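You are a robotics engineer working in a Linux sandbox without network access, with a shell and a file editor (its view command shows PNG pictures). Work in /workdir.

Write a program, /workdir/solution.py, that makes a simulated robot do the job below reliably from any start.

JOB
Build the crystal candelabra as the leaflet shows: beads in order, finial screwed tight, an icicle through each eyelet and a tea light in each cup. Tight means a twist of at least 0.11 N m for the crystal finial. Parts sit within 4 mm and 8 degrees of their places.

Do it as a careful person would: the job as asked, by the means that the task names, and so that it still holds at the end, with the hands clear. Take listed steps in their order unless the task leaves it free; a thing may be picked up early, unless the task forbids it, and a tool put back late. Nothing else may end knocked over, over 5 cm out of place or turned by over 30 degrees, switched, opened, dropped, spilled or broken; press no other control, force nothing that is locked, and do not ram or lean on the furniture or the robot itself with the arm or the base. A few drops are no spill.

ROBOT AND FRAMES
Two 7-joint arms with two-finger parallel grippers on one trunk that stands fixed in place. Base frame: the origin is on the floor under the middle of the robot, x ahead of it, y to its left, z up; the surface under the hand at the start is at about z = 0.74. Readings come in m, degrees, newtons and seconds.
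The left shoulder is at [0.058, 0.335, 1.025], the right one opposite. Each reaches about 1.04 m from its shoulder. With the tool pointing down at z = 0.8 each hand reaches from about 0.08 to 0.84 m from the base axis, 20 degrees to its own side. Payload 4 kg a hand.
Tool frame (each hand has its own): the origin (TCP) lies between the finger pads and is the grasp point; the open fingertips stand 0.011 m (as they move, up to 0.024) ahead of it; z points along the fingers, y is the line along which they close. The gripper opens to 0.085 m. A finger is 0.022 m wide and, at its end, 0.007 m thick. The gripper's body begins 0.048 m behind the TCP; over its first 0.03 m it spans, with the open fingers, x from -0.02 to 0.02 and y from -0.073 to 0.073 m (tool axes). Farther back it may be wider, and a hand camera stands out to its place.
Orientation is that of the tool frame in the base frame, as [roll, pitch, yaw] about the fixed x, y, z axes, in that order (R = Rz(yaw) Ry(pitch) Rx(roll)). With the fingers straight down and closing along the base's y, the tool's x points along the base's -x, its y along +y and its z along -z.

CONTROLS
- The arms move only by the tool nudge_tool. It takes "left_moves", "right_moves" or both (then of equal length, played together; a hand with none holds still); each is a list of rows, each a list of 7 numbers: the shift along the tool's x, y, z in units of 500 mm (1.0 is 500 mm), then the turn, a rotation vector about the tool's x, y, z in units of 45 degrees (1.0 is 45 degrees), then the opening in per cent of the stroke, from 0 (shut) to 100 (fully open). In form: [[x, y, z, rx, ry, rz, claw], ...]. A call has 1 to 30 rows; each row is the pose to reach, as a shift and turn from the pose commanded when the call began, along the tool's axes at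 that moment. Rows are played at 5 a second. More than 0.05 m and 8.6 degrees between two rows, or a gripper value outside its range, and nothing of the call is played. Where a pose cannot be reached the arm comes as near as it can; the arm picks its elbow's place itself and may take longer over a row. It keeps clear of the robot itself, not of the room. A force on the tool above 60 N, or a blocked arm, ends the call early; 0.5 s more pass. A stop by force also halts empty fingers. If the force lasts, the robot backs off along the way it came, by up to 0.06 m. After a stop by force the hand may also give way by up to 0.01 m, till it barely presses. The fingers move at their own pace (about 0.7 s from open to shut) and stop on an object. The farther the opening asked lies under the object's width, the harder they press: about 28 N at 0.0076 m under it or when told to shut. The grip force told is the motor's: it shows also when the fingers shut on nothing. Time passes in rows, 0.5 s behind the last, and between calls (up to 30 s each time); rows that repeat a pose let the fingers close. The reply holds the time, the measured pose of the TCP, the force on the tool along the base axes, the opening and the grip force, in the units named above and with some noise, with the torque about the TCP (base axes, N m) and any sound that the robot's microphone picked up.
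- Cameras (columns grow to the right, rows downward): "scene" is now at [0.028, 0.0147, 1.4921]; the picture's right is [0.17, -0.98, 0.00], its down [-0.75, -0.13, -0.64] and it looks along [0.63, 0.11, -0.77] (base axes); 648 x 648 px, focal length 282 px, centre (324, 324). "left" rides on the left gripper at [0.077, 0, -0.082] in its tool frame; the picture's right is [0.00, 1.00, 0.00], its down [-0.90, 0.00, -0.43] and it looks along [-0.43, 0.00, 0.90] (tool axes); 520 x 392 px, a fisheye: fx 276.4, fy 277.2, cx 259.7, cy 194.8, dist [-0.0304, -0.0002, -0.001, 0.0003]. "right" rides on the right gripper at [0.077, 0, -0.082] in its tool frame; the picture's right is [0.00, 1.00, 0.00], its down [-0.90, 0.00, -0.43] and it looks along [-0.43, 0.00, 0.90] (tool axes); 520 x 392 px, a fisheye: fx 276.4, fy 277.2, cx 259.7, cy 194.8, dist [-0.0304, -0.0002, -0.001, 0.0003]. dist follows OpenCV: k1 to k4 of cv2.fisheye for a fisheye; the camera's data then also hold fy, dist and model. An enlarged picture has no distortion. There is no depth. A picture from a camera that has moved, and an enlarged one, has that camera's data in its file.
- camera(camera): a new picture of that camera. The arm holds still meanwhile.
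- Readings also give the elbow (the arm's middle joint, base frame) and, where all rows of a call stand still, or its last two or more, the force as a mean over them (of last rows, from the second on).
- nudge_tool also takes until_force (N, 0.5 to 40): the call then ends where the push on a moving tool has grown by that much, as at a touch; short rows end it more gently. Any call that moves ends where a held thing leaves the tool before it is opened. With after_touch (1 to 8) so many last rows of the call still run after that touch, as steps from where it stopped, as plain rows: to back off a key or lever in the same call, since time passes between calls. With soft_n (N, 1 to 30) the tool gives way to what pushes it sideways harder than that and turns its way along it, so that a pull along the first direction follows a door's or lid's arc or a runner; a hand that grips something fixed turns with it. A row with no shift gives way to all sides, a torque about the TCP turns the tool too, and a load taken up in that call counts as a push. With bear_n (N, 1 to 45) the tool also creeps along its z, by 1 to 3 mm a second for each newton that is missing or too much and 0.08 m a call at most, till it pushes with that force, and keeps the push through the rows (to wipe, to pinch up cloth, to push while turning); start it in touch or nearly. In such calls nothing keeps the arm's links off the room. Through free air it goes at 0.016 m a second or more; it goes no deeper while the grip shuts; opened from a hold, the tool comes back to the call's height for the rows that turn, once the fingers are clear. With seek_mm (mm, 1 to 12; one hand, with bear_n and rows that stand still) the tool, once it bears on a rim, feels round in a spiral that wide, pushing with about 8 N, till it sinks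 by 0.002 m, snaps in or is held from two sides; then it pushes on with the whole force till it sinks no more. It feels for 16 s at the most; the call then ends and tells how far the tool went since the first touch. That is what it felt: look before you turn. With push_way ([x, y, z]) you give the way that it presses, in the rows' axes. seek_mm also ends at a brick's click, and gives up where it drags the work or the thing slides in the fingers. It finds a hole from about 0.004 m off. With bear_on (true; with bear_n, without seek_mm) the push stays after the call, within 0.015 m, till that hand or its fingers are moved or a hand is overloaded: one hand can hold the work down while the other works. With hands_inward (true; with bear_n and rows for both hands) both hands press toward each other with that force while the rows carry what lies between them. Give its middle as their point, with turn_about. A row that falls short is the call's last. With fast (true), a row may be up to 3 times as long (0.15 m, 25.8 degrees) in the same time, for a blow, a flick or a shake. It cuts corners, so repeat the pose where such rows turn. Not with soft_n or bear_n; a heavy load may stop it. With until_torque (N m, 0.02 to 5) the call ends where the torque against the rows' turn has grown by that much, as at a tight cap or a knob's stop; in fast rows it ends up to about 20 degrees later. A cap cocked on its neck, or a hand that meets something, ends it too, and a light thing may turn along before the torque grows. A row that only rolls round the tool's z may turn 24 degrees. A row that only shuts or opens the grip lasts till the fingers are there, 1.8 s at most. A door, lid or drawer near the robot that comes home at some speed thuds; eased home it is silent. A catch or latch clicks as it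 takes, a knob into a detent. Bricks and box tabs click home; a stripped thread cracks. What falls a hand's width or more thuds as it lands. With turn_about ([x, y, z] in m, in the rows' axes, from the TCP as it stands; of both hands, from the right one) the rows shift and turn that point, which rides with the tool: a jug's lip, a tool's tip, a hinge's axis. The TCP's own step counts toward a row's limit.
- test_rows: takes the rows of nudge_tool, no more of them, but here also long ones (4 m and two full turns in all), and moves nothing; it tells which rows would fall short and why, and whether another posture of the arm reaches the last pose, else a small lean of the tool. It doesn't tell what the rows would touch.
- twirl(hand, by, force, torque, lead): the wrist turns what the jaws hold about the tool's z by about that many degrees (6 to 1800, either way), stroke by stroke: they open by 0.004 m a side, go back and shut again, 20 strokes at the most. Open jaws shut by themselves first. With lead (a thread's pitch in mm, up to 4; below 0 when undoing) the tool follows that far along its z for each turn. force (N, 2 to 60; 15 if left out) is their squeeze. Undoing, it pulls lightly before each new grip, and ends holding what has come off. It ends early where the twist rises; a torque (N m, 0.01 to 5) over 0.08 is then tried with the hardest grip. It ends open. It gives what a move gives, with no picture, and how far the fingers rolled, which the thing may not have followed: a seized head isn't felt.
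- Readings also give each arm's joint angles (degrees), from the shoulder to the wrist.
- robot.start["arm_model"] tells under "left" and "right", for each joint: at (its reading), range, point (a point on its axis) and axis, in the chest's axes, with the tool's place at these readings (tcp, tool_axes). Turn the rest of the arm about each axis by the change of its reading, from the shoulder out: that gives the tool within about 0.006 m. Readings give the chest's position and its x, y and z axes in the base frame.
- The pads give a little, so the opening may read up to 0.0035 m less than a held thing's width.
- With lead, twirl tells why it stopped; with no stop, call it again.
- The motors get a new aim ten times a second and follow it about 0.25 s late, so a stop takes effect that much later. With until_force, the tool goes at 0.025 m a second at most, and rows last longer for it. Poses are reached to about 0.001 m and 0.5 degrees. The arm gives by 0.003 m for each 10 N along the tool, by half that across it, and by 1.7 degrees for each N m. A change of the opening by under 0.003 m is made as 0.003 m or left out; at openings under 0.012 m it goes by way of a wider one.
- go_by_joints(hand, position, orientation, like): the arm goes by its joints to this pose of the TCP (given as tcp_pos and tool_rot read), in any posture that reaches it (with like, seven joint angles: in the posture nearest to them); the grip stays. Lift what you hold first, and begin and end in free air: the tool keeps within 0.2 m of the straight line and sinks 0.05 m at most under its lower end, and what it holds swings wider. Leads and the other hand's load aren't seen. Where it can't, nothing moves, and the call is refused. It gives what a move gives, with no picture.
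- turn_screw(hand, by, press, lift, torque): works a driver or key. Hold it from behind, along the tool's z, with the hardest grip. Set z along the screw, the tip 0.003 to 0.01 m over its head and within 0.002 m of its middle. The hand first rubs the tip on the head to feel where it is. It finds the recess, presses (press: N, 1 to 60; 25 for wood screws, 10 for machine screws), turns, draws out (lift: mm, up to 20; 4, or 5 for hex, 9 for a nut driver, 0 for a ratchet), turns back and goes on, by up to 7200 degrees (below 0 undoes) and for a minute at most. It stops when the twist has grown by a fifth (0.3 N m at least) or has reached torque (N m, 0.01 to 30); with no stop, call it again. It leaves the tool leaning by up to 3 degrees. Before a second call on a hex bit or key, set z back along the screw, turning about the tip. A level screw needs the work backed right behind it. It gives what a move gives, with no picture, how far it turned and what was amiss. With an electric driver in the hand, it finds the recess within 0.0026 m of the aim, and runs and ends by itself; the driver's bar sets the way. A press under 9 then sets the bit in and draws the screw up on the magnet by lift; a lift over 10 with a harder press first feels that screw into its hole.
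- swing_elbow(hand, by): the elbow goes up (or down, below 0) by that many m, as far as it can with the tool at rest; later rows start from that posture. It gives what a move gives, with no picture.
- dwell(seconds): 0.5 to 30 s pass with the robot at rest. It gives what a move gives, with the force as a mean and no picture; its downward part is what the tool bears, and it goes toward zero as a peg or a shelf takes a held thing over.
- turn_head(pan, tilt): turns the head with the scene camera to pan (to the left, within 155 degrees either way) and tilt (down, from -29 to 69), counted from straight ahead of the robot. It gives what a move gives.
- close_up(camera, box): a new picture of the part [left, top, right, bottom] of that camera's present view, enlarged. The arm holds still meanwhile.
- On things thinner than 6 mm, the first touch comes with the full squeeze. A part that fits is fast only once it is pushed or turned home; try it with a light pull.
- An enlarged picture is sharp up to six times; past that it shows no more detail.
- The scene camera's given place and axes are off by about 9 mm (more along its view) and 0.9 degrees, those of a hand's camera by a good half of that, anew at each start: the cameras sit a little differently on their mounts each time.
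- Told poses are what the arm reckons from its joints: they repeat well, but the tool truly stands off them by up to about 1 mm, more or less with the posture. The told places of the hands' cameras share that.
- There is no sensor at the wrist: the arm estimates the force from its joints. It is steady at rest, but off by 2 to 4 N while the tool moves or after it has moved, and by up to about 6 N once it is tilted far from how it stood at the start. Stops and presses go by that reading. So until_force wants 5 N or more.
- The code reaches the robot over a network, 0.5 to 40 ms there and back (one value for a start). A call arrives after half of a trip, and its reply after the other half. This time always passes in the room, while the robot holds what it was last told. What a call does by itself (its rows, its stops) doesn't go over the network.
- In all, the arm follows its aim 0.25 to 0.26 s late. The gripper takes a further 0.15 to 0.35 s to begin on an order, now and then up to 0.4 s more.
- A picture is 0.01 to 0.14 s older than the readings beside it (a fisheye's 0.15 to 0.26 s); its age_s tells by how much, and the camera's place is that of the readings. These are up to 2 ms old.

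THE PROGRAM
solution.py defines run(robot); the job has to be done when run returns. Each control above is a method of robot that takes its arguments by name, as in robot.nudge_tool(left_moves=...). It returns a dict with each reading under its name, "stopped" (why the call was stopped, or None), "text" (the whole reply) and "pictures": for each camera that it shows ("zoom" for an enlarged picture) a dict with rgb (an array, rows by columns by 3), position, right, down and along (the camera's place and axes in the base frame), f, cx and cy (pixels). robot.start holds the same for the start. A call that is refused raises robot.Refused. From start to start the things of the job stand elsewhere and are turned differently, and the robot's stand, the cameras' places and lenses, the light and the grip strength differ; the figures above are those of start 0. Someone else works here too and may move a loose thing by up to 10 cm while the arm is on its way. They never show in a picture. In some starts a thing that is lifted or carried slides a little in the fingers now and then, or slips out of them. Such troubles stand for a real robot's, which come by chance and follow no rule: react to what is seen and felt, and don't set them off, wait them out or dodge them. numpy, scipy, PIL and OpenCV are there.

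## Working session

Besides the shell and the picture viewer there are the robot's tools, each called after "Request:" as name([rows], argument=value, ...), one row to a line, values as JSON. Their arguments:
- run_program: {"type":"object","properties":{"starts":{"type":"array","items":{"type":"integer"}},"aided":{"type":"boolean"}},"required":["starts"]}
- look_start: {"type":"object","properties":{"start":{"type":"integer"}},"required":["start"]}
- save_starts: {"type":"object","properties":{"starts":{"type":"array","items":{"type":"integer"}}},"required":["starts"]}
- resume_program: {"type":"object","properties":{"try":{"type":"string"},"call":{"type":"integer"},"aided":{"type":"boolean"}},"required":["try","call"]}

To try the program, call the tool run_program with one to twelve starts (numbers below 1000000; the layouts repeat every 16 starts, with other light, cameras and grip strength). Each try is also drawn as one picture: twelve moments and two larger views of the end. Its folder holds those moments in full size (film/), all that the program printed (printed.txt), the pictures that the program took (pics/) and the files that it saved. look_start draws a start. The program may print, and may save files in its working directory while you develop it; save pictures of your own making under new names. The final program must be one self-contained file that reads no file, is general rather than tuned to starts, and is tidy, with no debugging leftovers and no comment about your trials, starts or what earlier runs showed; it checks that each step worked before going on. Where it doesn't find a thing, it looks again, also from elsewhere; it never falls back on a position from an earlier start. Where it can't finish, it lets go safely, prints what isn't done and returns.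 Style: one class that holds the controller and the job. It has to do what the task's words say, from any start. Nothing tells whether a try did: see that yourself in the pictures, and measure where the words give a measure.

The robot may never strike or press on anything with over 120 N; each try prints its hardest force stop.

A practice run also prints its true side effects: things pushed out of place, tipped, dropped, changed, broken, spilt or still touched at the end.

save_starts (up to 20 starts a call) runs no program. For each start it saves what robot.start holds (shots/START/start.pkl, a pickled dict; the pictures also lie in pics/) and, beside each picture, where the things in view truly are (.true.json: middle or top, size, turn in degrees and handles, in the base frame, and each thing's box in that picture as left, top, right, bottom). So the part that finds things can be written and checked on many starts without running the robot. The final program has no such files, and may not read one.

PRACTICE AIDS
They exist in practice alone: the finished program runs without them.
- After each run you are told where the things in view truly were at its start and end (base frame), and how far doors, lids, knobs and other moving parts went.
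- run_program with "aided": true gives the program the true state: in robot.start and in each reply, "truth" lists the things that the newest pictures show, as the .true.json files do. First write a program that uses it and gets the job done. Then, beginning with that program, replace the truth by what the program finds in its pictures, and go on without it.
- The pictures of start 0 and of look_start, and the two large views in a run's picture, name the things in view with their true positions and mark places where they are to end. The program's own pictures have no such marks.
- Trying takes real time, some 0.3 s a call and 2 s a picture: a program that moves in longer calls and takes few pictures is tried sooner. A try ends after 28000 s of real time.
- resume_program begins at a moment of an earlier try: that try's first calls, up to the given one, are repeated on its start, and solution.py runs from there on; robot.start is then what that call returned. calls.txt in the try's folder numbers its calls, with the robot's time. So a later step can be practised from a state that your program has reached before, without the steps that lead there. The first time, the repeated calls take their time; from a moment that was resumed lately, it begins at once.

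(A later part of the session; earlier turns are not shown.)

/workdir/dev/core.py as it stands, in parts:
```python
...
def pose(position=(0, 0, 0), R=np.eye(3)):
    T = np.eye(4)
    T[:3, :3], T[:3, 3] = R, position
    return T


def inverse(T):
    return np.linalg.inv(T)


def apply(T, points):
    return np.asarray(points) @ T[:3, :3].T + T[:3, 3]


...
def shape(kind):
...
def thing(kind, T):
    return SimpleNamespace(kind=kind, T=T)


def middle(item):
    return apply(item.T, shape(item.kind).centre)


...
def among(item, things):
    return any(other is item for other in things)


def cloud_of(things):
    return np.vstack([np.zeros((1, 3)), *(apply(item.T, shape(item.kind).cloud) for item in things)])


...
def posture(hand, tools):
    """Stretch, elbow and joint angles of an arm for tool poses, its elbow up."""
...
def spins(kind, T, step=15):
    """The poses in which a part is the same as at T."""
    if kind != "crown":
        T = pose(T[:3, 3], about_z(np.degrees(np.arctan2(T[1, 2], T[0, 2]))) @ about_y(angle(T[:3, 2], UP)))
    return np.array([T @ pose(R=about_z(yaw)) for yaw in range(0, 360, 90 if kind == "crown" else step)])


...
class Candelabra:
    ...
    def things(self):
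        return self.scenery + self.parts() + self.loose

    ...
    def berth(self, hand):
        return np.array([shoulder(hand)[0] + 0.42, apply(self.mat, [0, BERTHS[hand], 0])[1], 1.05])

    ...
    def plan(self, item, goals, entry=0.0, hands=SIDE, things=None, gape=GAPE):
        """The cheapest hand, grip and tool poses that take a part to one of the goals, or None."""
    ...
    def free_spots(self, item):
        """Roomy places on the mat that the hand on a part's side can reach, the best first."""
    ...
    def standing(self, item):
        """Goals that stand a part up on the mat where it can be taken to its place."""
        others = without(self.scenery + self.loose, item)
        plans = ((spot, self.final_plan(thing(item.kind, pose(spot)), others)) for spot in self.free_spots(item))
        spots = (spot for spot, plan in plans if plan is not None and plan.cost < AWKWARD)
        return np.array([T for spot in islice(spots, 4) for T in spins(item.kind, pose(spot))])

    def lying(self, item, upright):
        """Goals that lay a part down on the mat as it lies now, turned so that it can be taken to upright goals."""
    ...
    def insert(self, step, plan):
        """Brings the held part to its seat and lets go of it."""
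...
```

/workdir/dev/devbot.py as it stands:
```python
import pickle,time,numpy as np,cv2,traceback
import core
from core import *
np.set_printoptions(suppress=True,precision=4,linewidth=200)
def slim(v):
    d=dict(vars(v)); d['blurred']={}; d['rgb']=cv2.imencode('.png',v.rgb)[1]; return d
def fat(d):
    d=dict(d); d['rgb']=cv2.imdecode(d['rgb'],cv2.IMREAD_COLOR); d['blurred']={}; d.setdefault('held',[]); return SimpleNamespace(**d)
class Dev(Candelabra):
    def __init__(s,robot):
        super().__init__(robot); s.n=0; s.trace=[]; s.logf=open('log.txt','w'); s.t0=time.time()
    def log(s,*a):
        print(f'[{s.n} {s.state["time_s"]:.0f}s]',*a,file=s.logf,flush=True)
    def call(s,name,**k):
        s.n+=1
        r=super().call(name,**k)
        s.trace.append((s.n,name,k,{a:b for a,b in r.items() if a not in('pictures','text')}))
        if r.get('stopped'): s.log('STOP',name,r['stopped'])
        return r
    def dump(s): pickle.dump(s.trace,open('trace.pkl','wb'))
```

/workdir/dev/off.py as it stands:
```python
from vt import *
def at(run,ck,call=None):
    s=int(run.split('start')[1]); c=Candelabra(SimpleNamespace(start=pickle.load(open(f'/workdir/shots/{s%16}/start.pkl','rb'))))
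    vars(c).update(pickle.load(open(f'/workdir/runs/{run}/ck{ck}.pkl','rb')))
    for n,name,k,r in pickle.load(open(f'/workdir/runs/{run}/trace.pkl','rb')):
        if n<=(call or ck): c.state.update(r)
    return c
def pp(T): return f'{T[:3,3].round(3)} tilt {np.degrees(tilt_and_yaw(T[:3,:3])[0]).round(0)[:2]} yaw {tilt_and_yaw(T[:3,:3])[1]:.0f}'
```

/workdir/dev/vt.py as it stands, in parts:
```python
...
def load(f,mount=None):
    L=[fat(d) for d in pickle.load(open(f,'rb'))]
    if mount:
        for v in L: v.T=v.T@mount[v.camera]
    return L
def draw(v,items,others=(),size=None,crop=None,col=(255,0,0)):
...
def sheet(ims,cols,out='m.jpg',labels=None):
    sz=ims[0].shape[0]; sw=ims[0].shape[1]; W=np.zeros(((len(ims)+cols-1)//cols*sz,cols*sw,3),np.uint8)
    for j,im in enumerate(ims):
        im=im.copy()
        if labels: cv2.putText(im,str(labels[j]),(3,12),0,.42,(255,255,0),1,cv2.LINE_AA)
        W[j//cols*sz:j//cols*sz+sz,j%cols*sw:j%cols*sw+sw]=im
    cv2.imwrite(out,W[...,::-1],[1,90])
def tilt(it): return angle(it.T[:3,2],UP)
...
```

View /workdir/m.jpg

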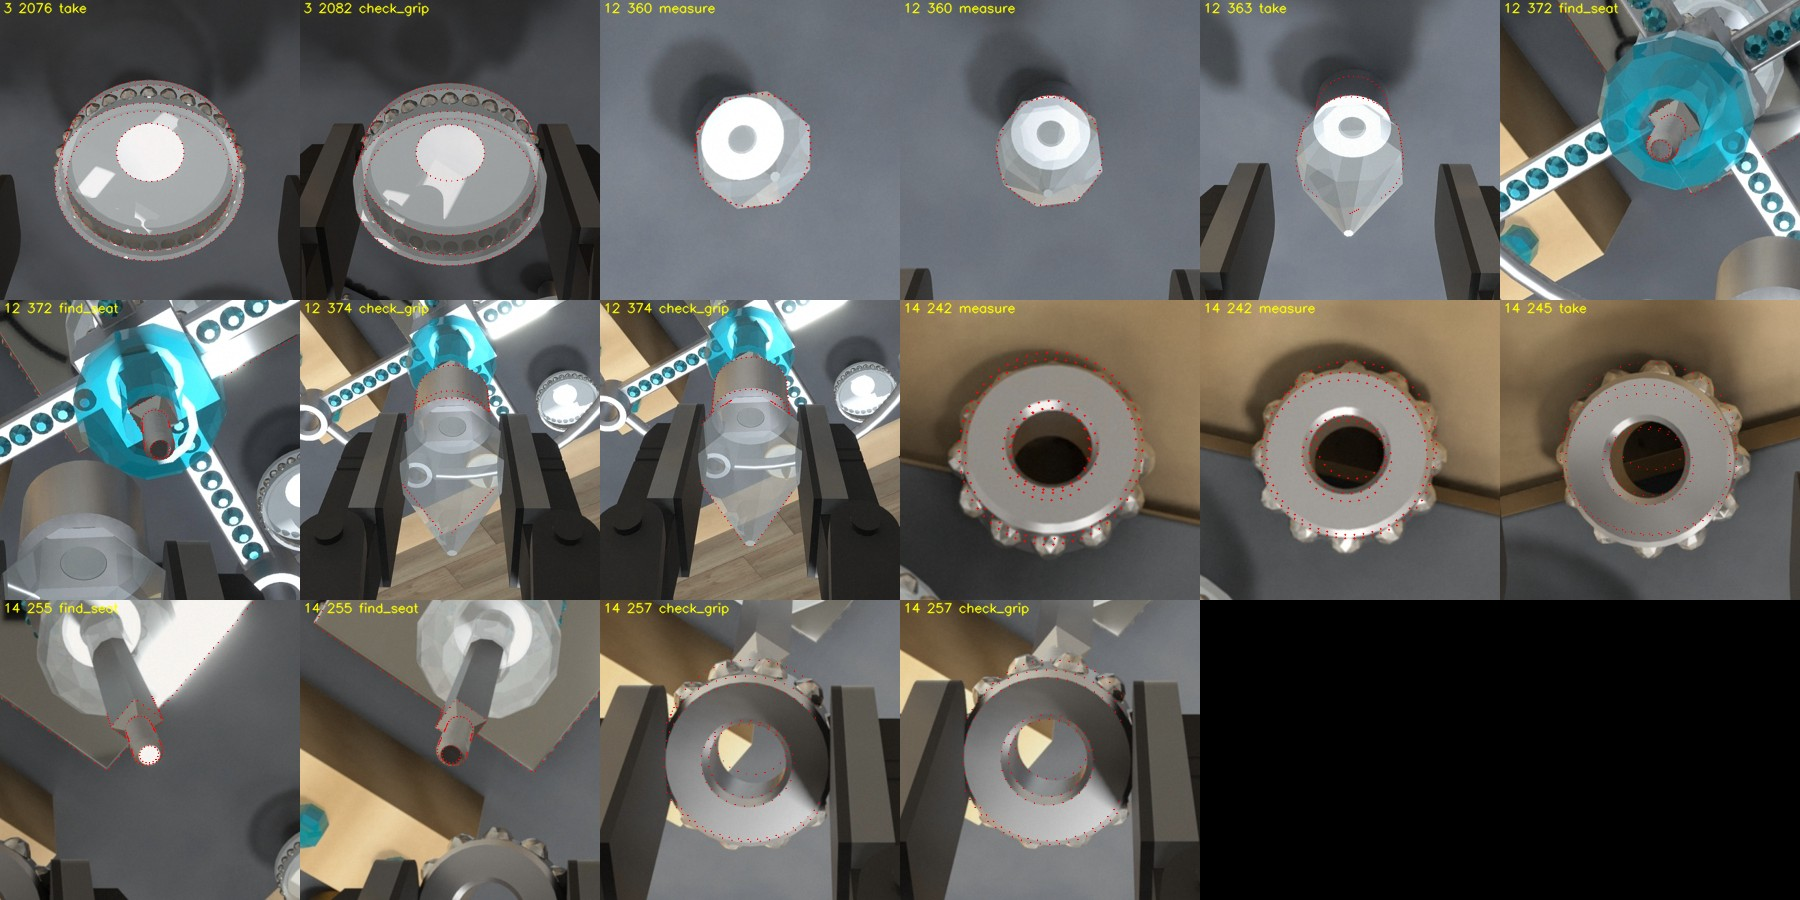

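```bash
cd /workdir && cat >> dev/off.py <<'E'
def plot(c,out,extra=()):
    k=900; im=np.full((int(.62*k),int(1.2*k),3),255,np.uint8); P=lambda p:(int((.6-p[1])*k),int((.36-p[0])*k))
    cv2.rectangle(im,P([-.16,-.38]),P([.16,.38]),(200,200,200),1); cv2.line(im,P([-.3,WALL]),P([.4,WALL]),(0,0,0))
    for it in c.things():
        for p in apply(inverse(c.mat),cloud_of([it])[1:]): cv2.circle(im,P(p),0,(0,0,255) if it.kind=='finial' else (120,90,60),-1)
        if among(it,c.loose): cv2.putText(im,it.kind[:3],P(apply(inverse(c.mat),middle(it))),0,.4,(0,140,0))
    for h in SIDE: cv2.circle(im,P(apply(inverse(c.mat),c.berth(h))),5,(255,0,255),-1)
    return im
E
cat > /tmp/a.py <<'E'
import sys; sys.path.insert(0,'/workdir/dev')
from off import *
ims=[]
for run,ck in (('019_start3',320),('019_start5',299)):
    c=at(run,ck); it=[i for i in c.loose if i.kind=='finial'][0]; ims.append(plot(c,0)); t=time.time()
    up=c.standing(it); print(run,middle(it),it.T[:3,2],'spots',[apply(inverse(c.mat),s)[:2].round(2) for s in c.free_spots(it)],'upright',len(up),np.unique(up[:,:2,3].round(2),axis=0) if len(up) else 0,time.time()-t)
    if len(up): 
        L=c.lying(it,up); print(c.plan(it,up),len(L),c.plan(it,spins('finial',it.T)) is not None)
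cv2.imwrite('m.jpg',np.vstack(ims))
E
python /tmp/a.py
```

```text
019_start3 [ 0.5955 -0.2454  0.7616] [0.4096 0.9123 0.0004] spots [array([ 0.1 , -0.34]), array([ 0.13, -0.3 ]), array([ 0.14, -0.24]), array([-0.14,  0.03]), array([ 0.02, -0.35]), array([-0.08,  0.02]), array([ 0.09, -0.21]), array([-0.02,  0.03]), array([-0.14, -0.24]), array([-0.14, -0.18]), array([-0.14, -0.12])] upright 0 0 1.8146922588348389
019_start5 [ 0.6776 -0.4185  0.7537] [0.3733 0.9247 0.0746] spots [array([ 0.09, -0.34]), array([ 0.13, -0.31]), array([ 0.07, -0.28]), array([ 0.12, -0.25]), array([ 0.09, -0.21]), array([ 0.13, -0.18]), array([-0.12, -0.01]), array([ 0.09, -0.15]), array([ 0.03, -0.25]), array([-0.09,  0.03]), array([-0.11,  0.15]), array([-0.05,  0.2 ]), array([-0.09,  0.09]), array([ 0.03, -0.13]), array([-0.08, -0.04]), array([-0.14, -0.28]), array([ 0.12, -0.1 ]), array([-0.14, -0.22])] upright 0 0 2.55910587310791
```

View /workdir/m.jpg

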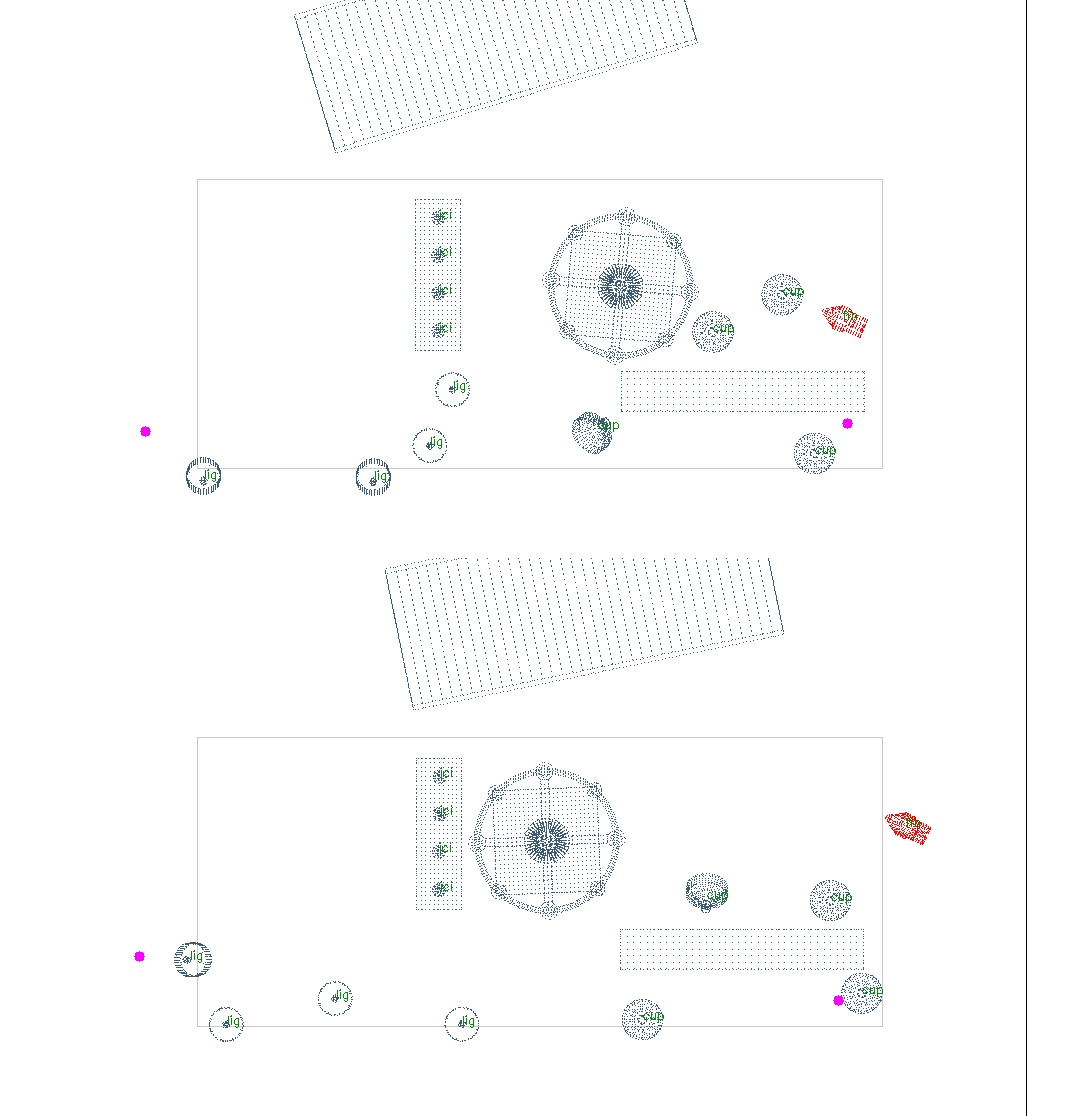

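Request:
save_starts(starts=[19,21,35,37])

```text
shots/19: start.pkl, pics/000_scene.true.json, pics/000_right.true.json, pics/000_left.true.json
shots/21: start.pkl, pics/000_scene.true.json, pics/000_right.true.json, pics/000_left.true.json
shots/35: start.pkl, pics/000_scene.true.json, pics/000_right.true.json, pics/000_left.true.json
shots/37: start.pkl, pics/000_scene.true.json, pics/000_right.true.json, pics/000_left.true.json
```

```bash
cd /workdir && cat > /tmp/a.py <<'E'
import sys; sys.path.insert(0,'/workdir/dev')
from off import *
import json,glob
for s in [*range(16),19,21,35,37]:
    T=json.load(open(f'shots/{s}/pics/000_scene.true.json')); T=T if isinstance(T,list) else T['things']; b=T[0]['centre']
    P=pose([b[0],b[1],.956],DOWN); print(s,b[:2],[round(float(posture(h,P).stretch),3) for h in SIDE],end='; ')
st=pickle.load(open('shots/0/start.pkl','rb')); m=st['arm_model']['right']; print([j['range'] for j in (m['joints'] if 'joints' in m else m)])
L=[]
for f in glob.glob('runs/*/trace.pkl'):
    for n,name,k,r in pickle.load(open(f,'rb')):
        for h in SIDE:
            if h+'_joint angles' in r and r[h+'_joint angles'][3]<26: L.append((r[h+'_joint angles'][3],round(float(posture(h,pose(r[h+'_tcp_pos'],Rotation.from_euler('xyz',r[h+'_tool_rot'],degrees=True).as_matrix())).stretch),3)))
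print(sorted(set(L))[:8])
E
python /tmp/a.py
```

```text
0 [0.586, 0.063] [0.638, 0.701]; 1 [0.62, -0.063] [0.727, 0.667]; 2 [0.621, -0.029] [0.71, 0.682]; 3 [0.635, 0.001] [0.706, 0.707]; 4 [0.497, 0.143] [0.534, 0.689]; 5 [0.636, -0.022] [0.718, 0.697]; 6 [0.526, -0.004] [0.623, 0.619]; 7 [0.533, -0.032] [0.644, 0.61]; 8 [0.566, 0.076] [0.616, 0.694]; 9 [0.595, -0.064] [0.708, 0.645]; 10 [0.545, 0.186] [0.561, 0.75]; 11 [0.465, 0.04] [0.555, 0.601]; 12 [0.6, -0.011] [0.684, 0.673]; 13 [0.628, -0.047] [0.724, 0.68]; 14 [0.523, 0.026] [0.605, 0.633]; 15 [0.575, -0.054] [0.688, 0.633]; 19 [0.635, 0.001] [0.706, 0.707]; 21 [0.636, -0.022] [0.718, 0.697]; 35 [0.635, 0.001] [0.706, 0.707]; 37 [0.636, -0.022] [0.718, 0.697]; Traceback (most recent call last):
  File "/tmp/a.py", line 7, in <module>
    st=pickle.load(open('shots/0/start.pkl','rb')); m=st['arm_model']['right']; print([j['range'] for j in (m['joints'] if 'joints' in m else m)])
                                                                                       ~^^^^^^^^^
TypeError: string indices must be integers, not 'str'
```

```bash
cd /workdir && sed -i "s/print(\[j\['range'\].*/print(str(m)[:900])/; s/^for s in \[.*/for s in []:/" /tmp/a.py && python /tmp/a.py; grep -n "way_out" src/*.py | cut -c1-150
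```

```text
{'at': [-0.54, 21.96, -41.28, 84.07, 14.57, 79.39, 138.65], 'range': [[-175.0, 175.0], [-126.0, 126.0], [-175.0, 175.0], [2.0, 145.0], [-175.0, 175.0], [-117.0, 117.0], [-175.0, 175.0]], 'point': [[0.06, -0.33, -0.1284], [0.06, -0.3354, 0.0], [0.1385, -0.3425, 0.1951], [0.2133, -0.3384, 0.3918], [0.3633, -0.1983, 0.3551], [0.4414, -0.1293, 0.3356], [0.4414, -0.1293, 0.1682]], 'axis': [[0.0, 0.0, 1.0], [0.0094, 1.0, 0.0], [-0.3739, 0.0035, -0.9275], [-0.6047, 0.7573, 0.2467], [-0.738, -0.6493, 0.1837], [-0.6606, 0.7508, -0.0006], [-0.0006, 0.0002, 1.0]], 'slides': [False, False, False, False, False, False, False], 'tcp': [0.4415, -0.1293, 0.0261], 'tool_axes': [[-1.0, 0.0001, -0.0006], [0.0001, 1.0, -0.0002], [0.0006, -0.0002, -1.0]]}
[(8.9, 0.733), (11.0, 0.733), (18.8, 0.727), (20.7, 0.723), (20.7, 0.725), (21.3, 0.724), (21.7, 0.723), (21.9, 0.724)]
src/d_arm.py:93:def way_out(T, rise):
src/f_job.py:17:        lifted, back = way_out(T, rise)
src/f_job.py:51:                box, carried = np.array([[part.min(0), part.max(0)]]), way_out(T, rise)[1] @ inverse(T) @ item.T
src/f_job.py:135:        views = self.look_twice(hand, way_out(plan.pick, rise)[1], middle(item), shape(kind).radius,
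src/f_job.py:143:        lifted, back = way_out(plan.pick, rise)
src/f_job.py:160:        lifted, back = way_out(self.tool(hand), rise)
src/f_job.py:216:        lifted, back = way_out(self.tool(hand), 0.02)
src/f_job.py:222:        self.travel(hand, way_out(plan.place, 0.02)[1])
src/f_job.py:291:            self.offered[step.number] = (hand, way_out(goal, 0.02)[1])
src/f_job.py:382:            lifted, back = way_out(held.source, held.rise)
```

```bash
cd /workdir && cat > dev/t21.py <<'E'
from vt import *
import glob
C=[(f[5:-8],p) for f in sorted(glob.glob('runs/01[89]_*/s[0-9]*.pkl')) for p in pickle.load(open(f,'rb')) if p['kind']=='finial']
old=list(PROFILES['finial'])
def prof(c,d,t): return [(0,12,0),(3.2,12,0),(3.2,1,1),(4.2,0,1),(11,0,1),(11,14,c)]+([(3.8,14,d)] if d else [])+[(8.7,14.01,0),(13.5,21,0),(13.6,31.5,0),(0.9,51.5,t),(0,51.5,0)]
for P in (old,prof(2,0,1),prof(2,2,1)):
    PROFILES['finial']=P; shape.cache_clear(); out={}; ims=[];lab=[]
    for f,p in C:
        V=[fat(v) for v in p['views']]; it=thing('finial',p['item']); o=[thing(*x) for x in p['others']]; up=tilt(it)<30
        if p['who']=='check_grip' and p['a']: continue
        r=fit(it,V,o,*p['a'],**p['k']); out.setdefault((p['who'],bool(up)),[]).append(f'{r.score*100:.0f}'+(f'@{tilt(r):.0f}' if p['who'] in('measure','confirm') else ''))
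        if len(out[p['who'],bool(up)])<=3: ims.append(draw(V[0],[r],o,size=250,crop=(middle(r),.034))); lab.append(p['who'])
    for k,v in sorted(out.items()): print(k,*v[:16])
    print()
sheet(ims,7,'m.jpg',lab)
E
python dev/t21.py
```

```text
('check_grip', False) 82 76 75 70 80
('check_grip', True) 72 69 71 67 57 69 66 42 43 66 65 75 65 67 56 63
('confirm', True) 70@0 69@1 72@0 66@0 69@0 72@1 73@0 67@1 63@0 67@0 69@0 67@1
('measure', False) 69@92 70@86 75@83 73@83 74@89 62@89 73@91 75@91 64@92 68@85 73@91 61@87 65@81 68@86
('measure', True) 65@3 65@3 62@0 70@10 63@8 72@9 67@1 64@0 71@10 72@9 65@11
('take', False) 76 82 85 83 82 70 64 59 76 59 69 58 51 60
('take', True) 45 61 58 40 41 44 55 57 41 45 39

('check_grip', False) 64 68 61 62 71
('check_grip', True) 74 62 72 54 57 58 45 42 42 72 65 48 67 47 60 59
('confirm', True) 62@0 74@0 71@0 72@0 66@0 72@0 71@0 70@0 69@0 66@0 72@0 65@0
('measure', False) 61@91 62@88 70@87 68@86 68@92 57@89 60@91 61@90 57@92 56@85 59@91 55@88 60@81 56@85
('measure', True) 64@0 68@0 65@0 70@0 59@0 69@0 69@0 69@0 70@0 63@0 68@0
('take', False) 63 77 76 75 74 63 45 48 63 42 43 50 44 40
('take', True) 42 57 52 40 38 43 57 64 40 40 37

('check_grip', False) 63 63 56 58 67
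('check_grip', True) 73 61 75 57 60 60 48 42 54 74 66 47 69 46 60 59
('confirm', True) 62@0 76@0 71@0 75@0 66@0 73@1 71@0 71@0 71@0 66@0 73@0 65@0
('measure', False) 61@91 63@87 70@86 69@85 67@90 52@89 62@91 63@90 59@92 55@85 59@91 49@88 58@81 56@85
('measure', True) 63@0 67@0 64@0 71@0 59@0 68@0 68@0 71@0 71@0 59@0 69@0
('take', False) 62 78 77 76 75 59 45 50 62 40 43 47 41 39
('take', True) 44 59 54 42 39 46 59 66 42 38 38
```

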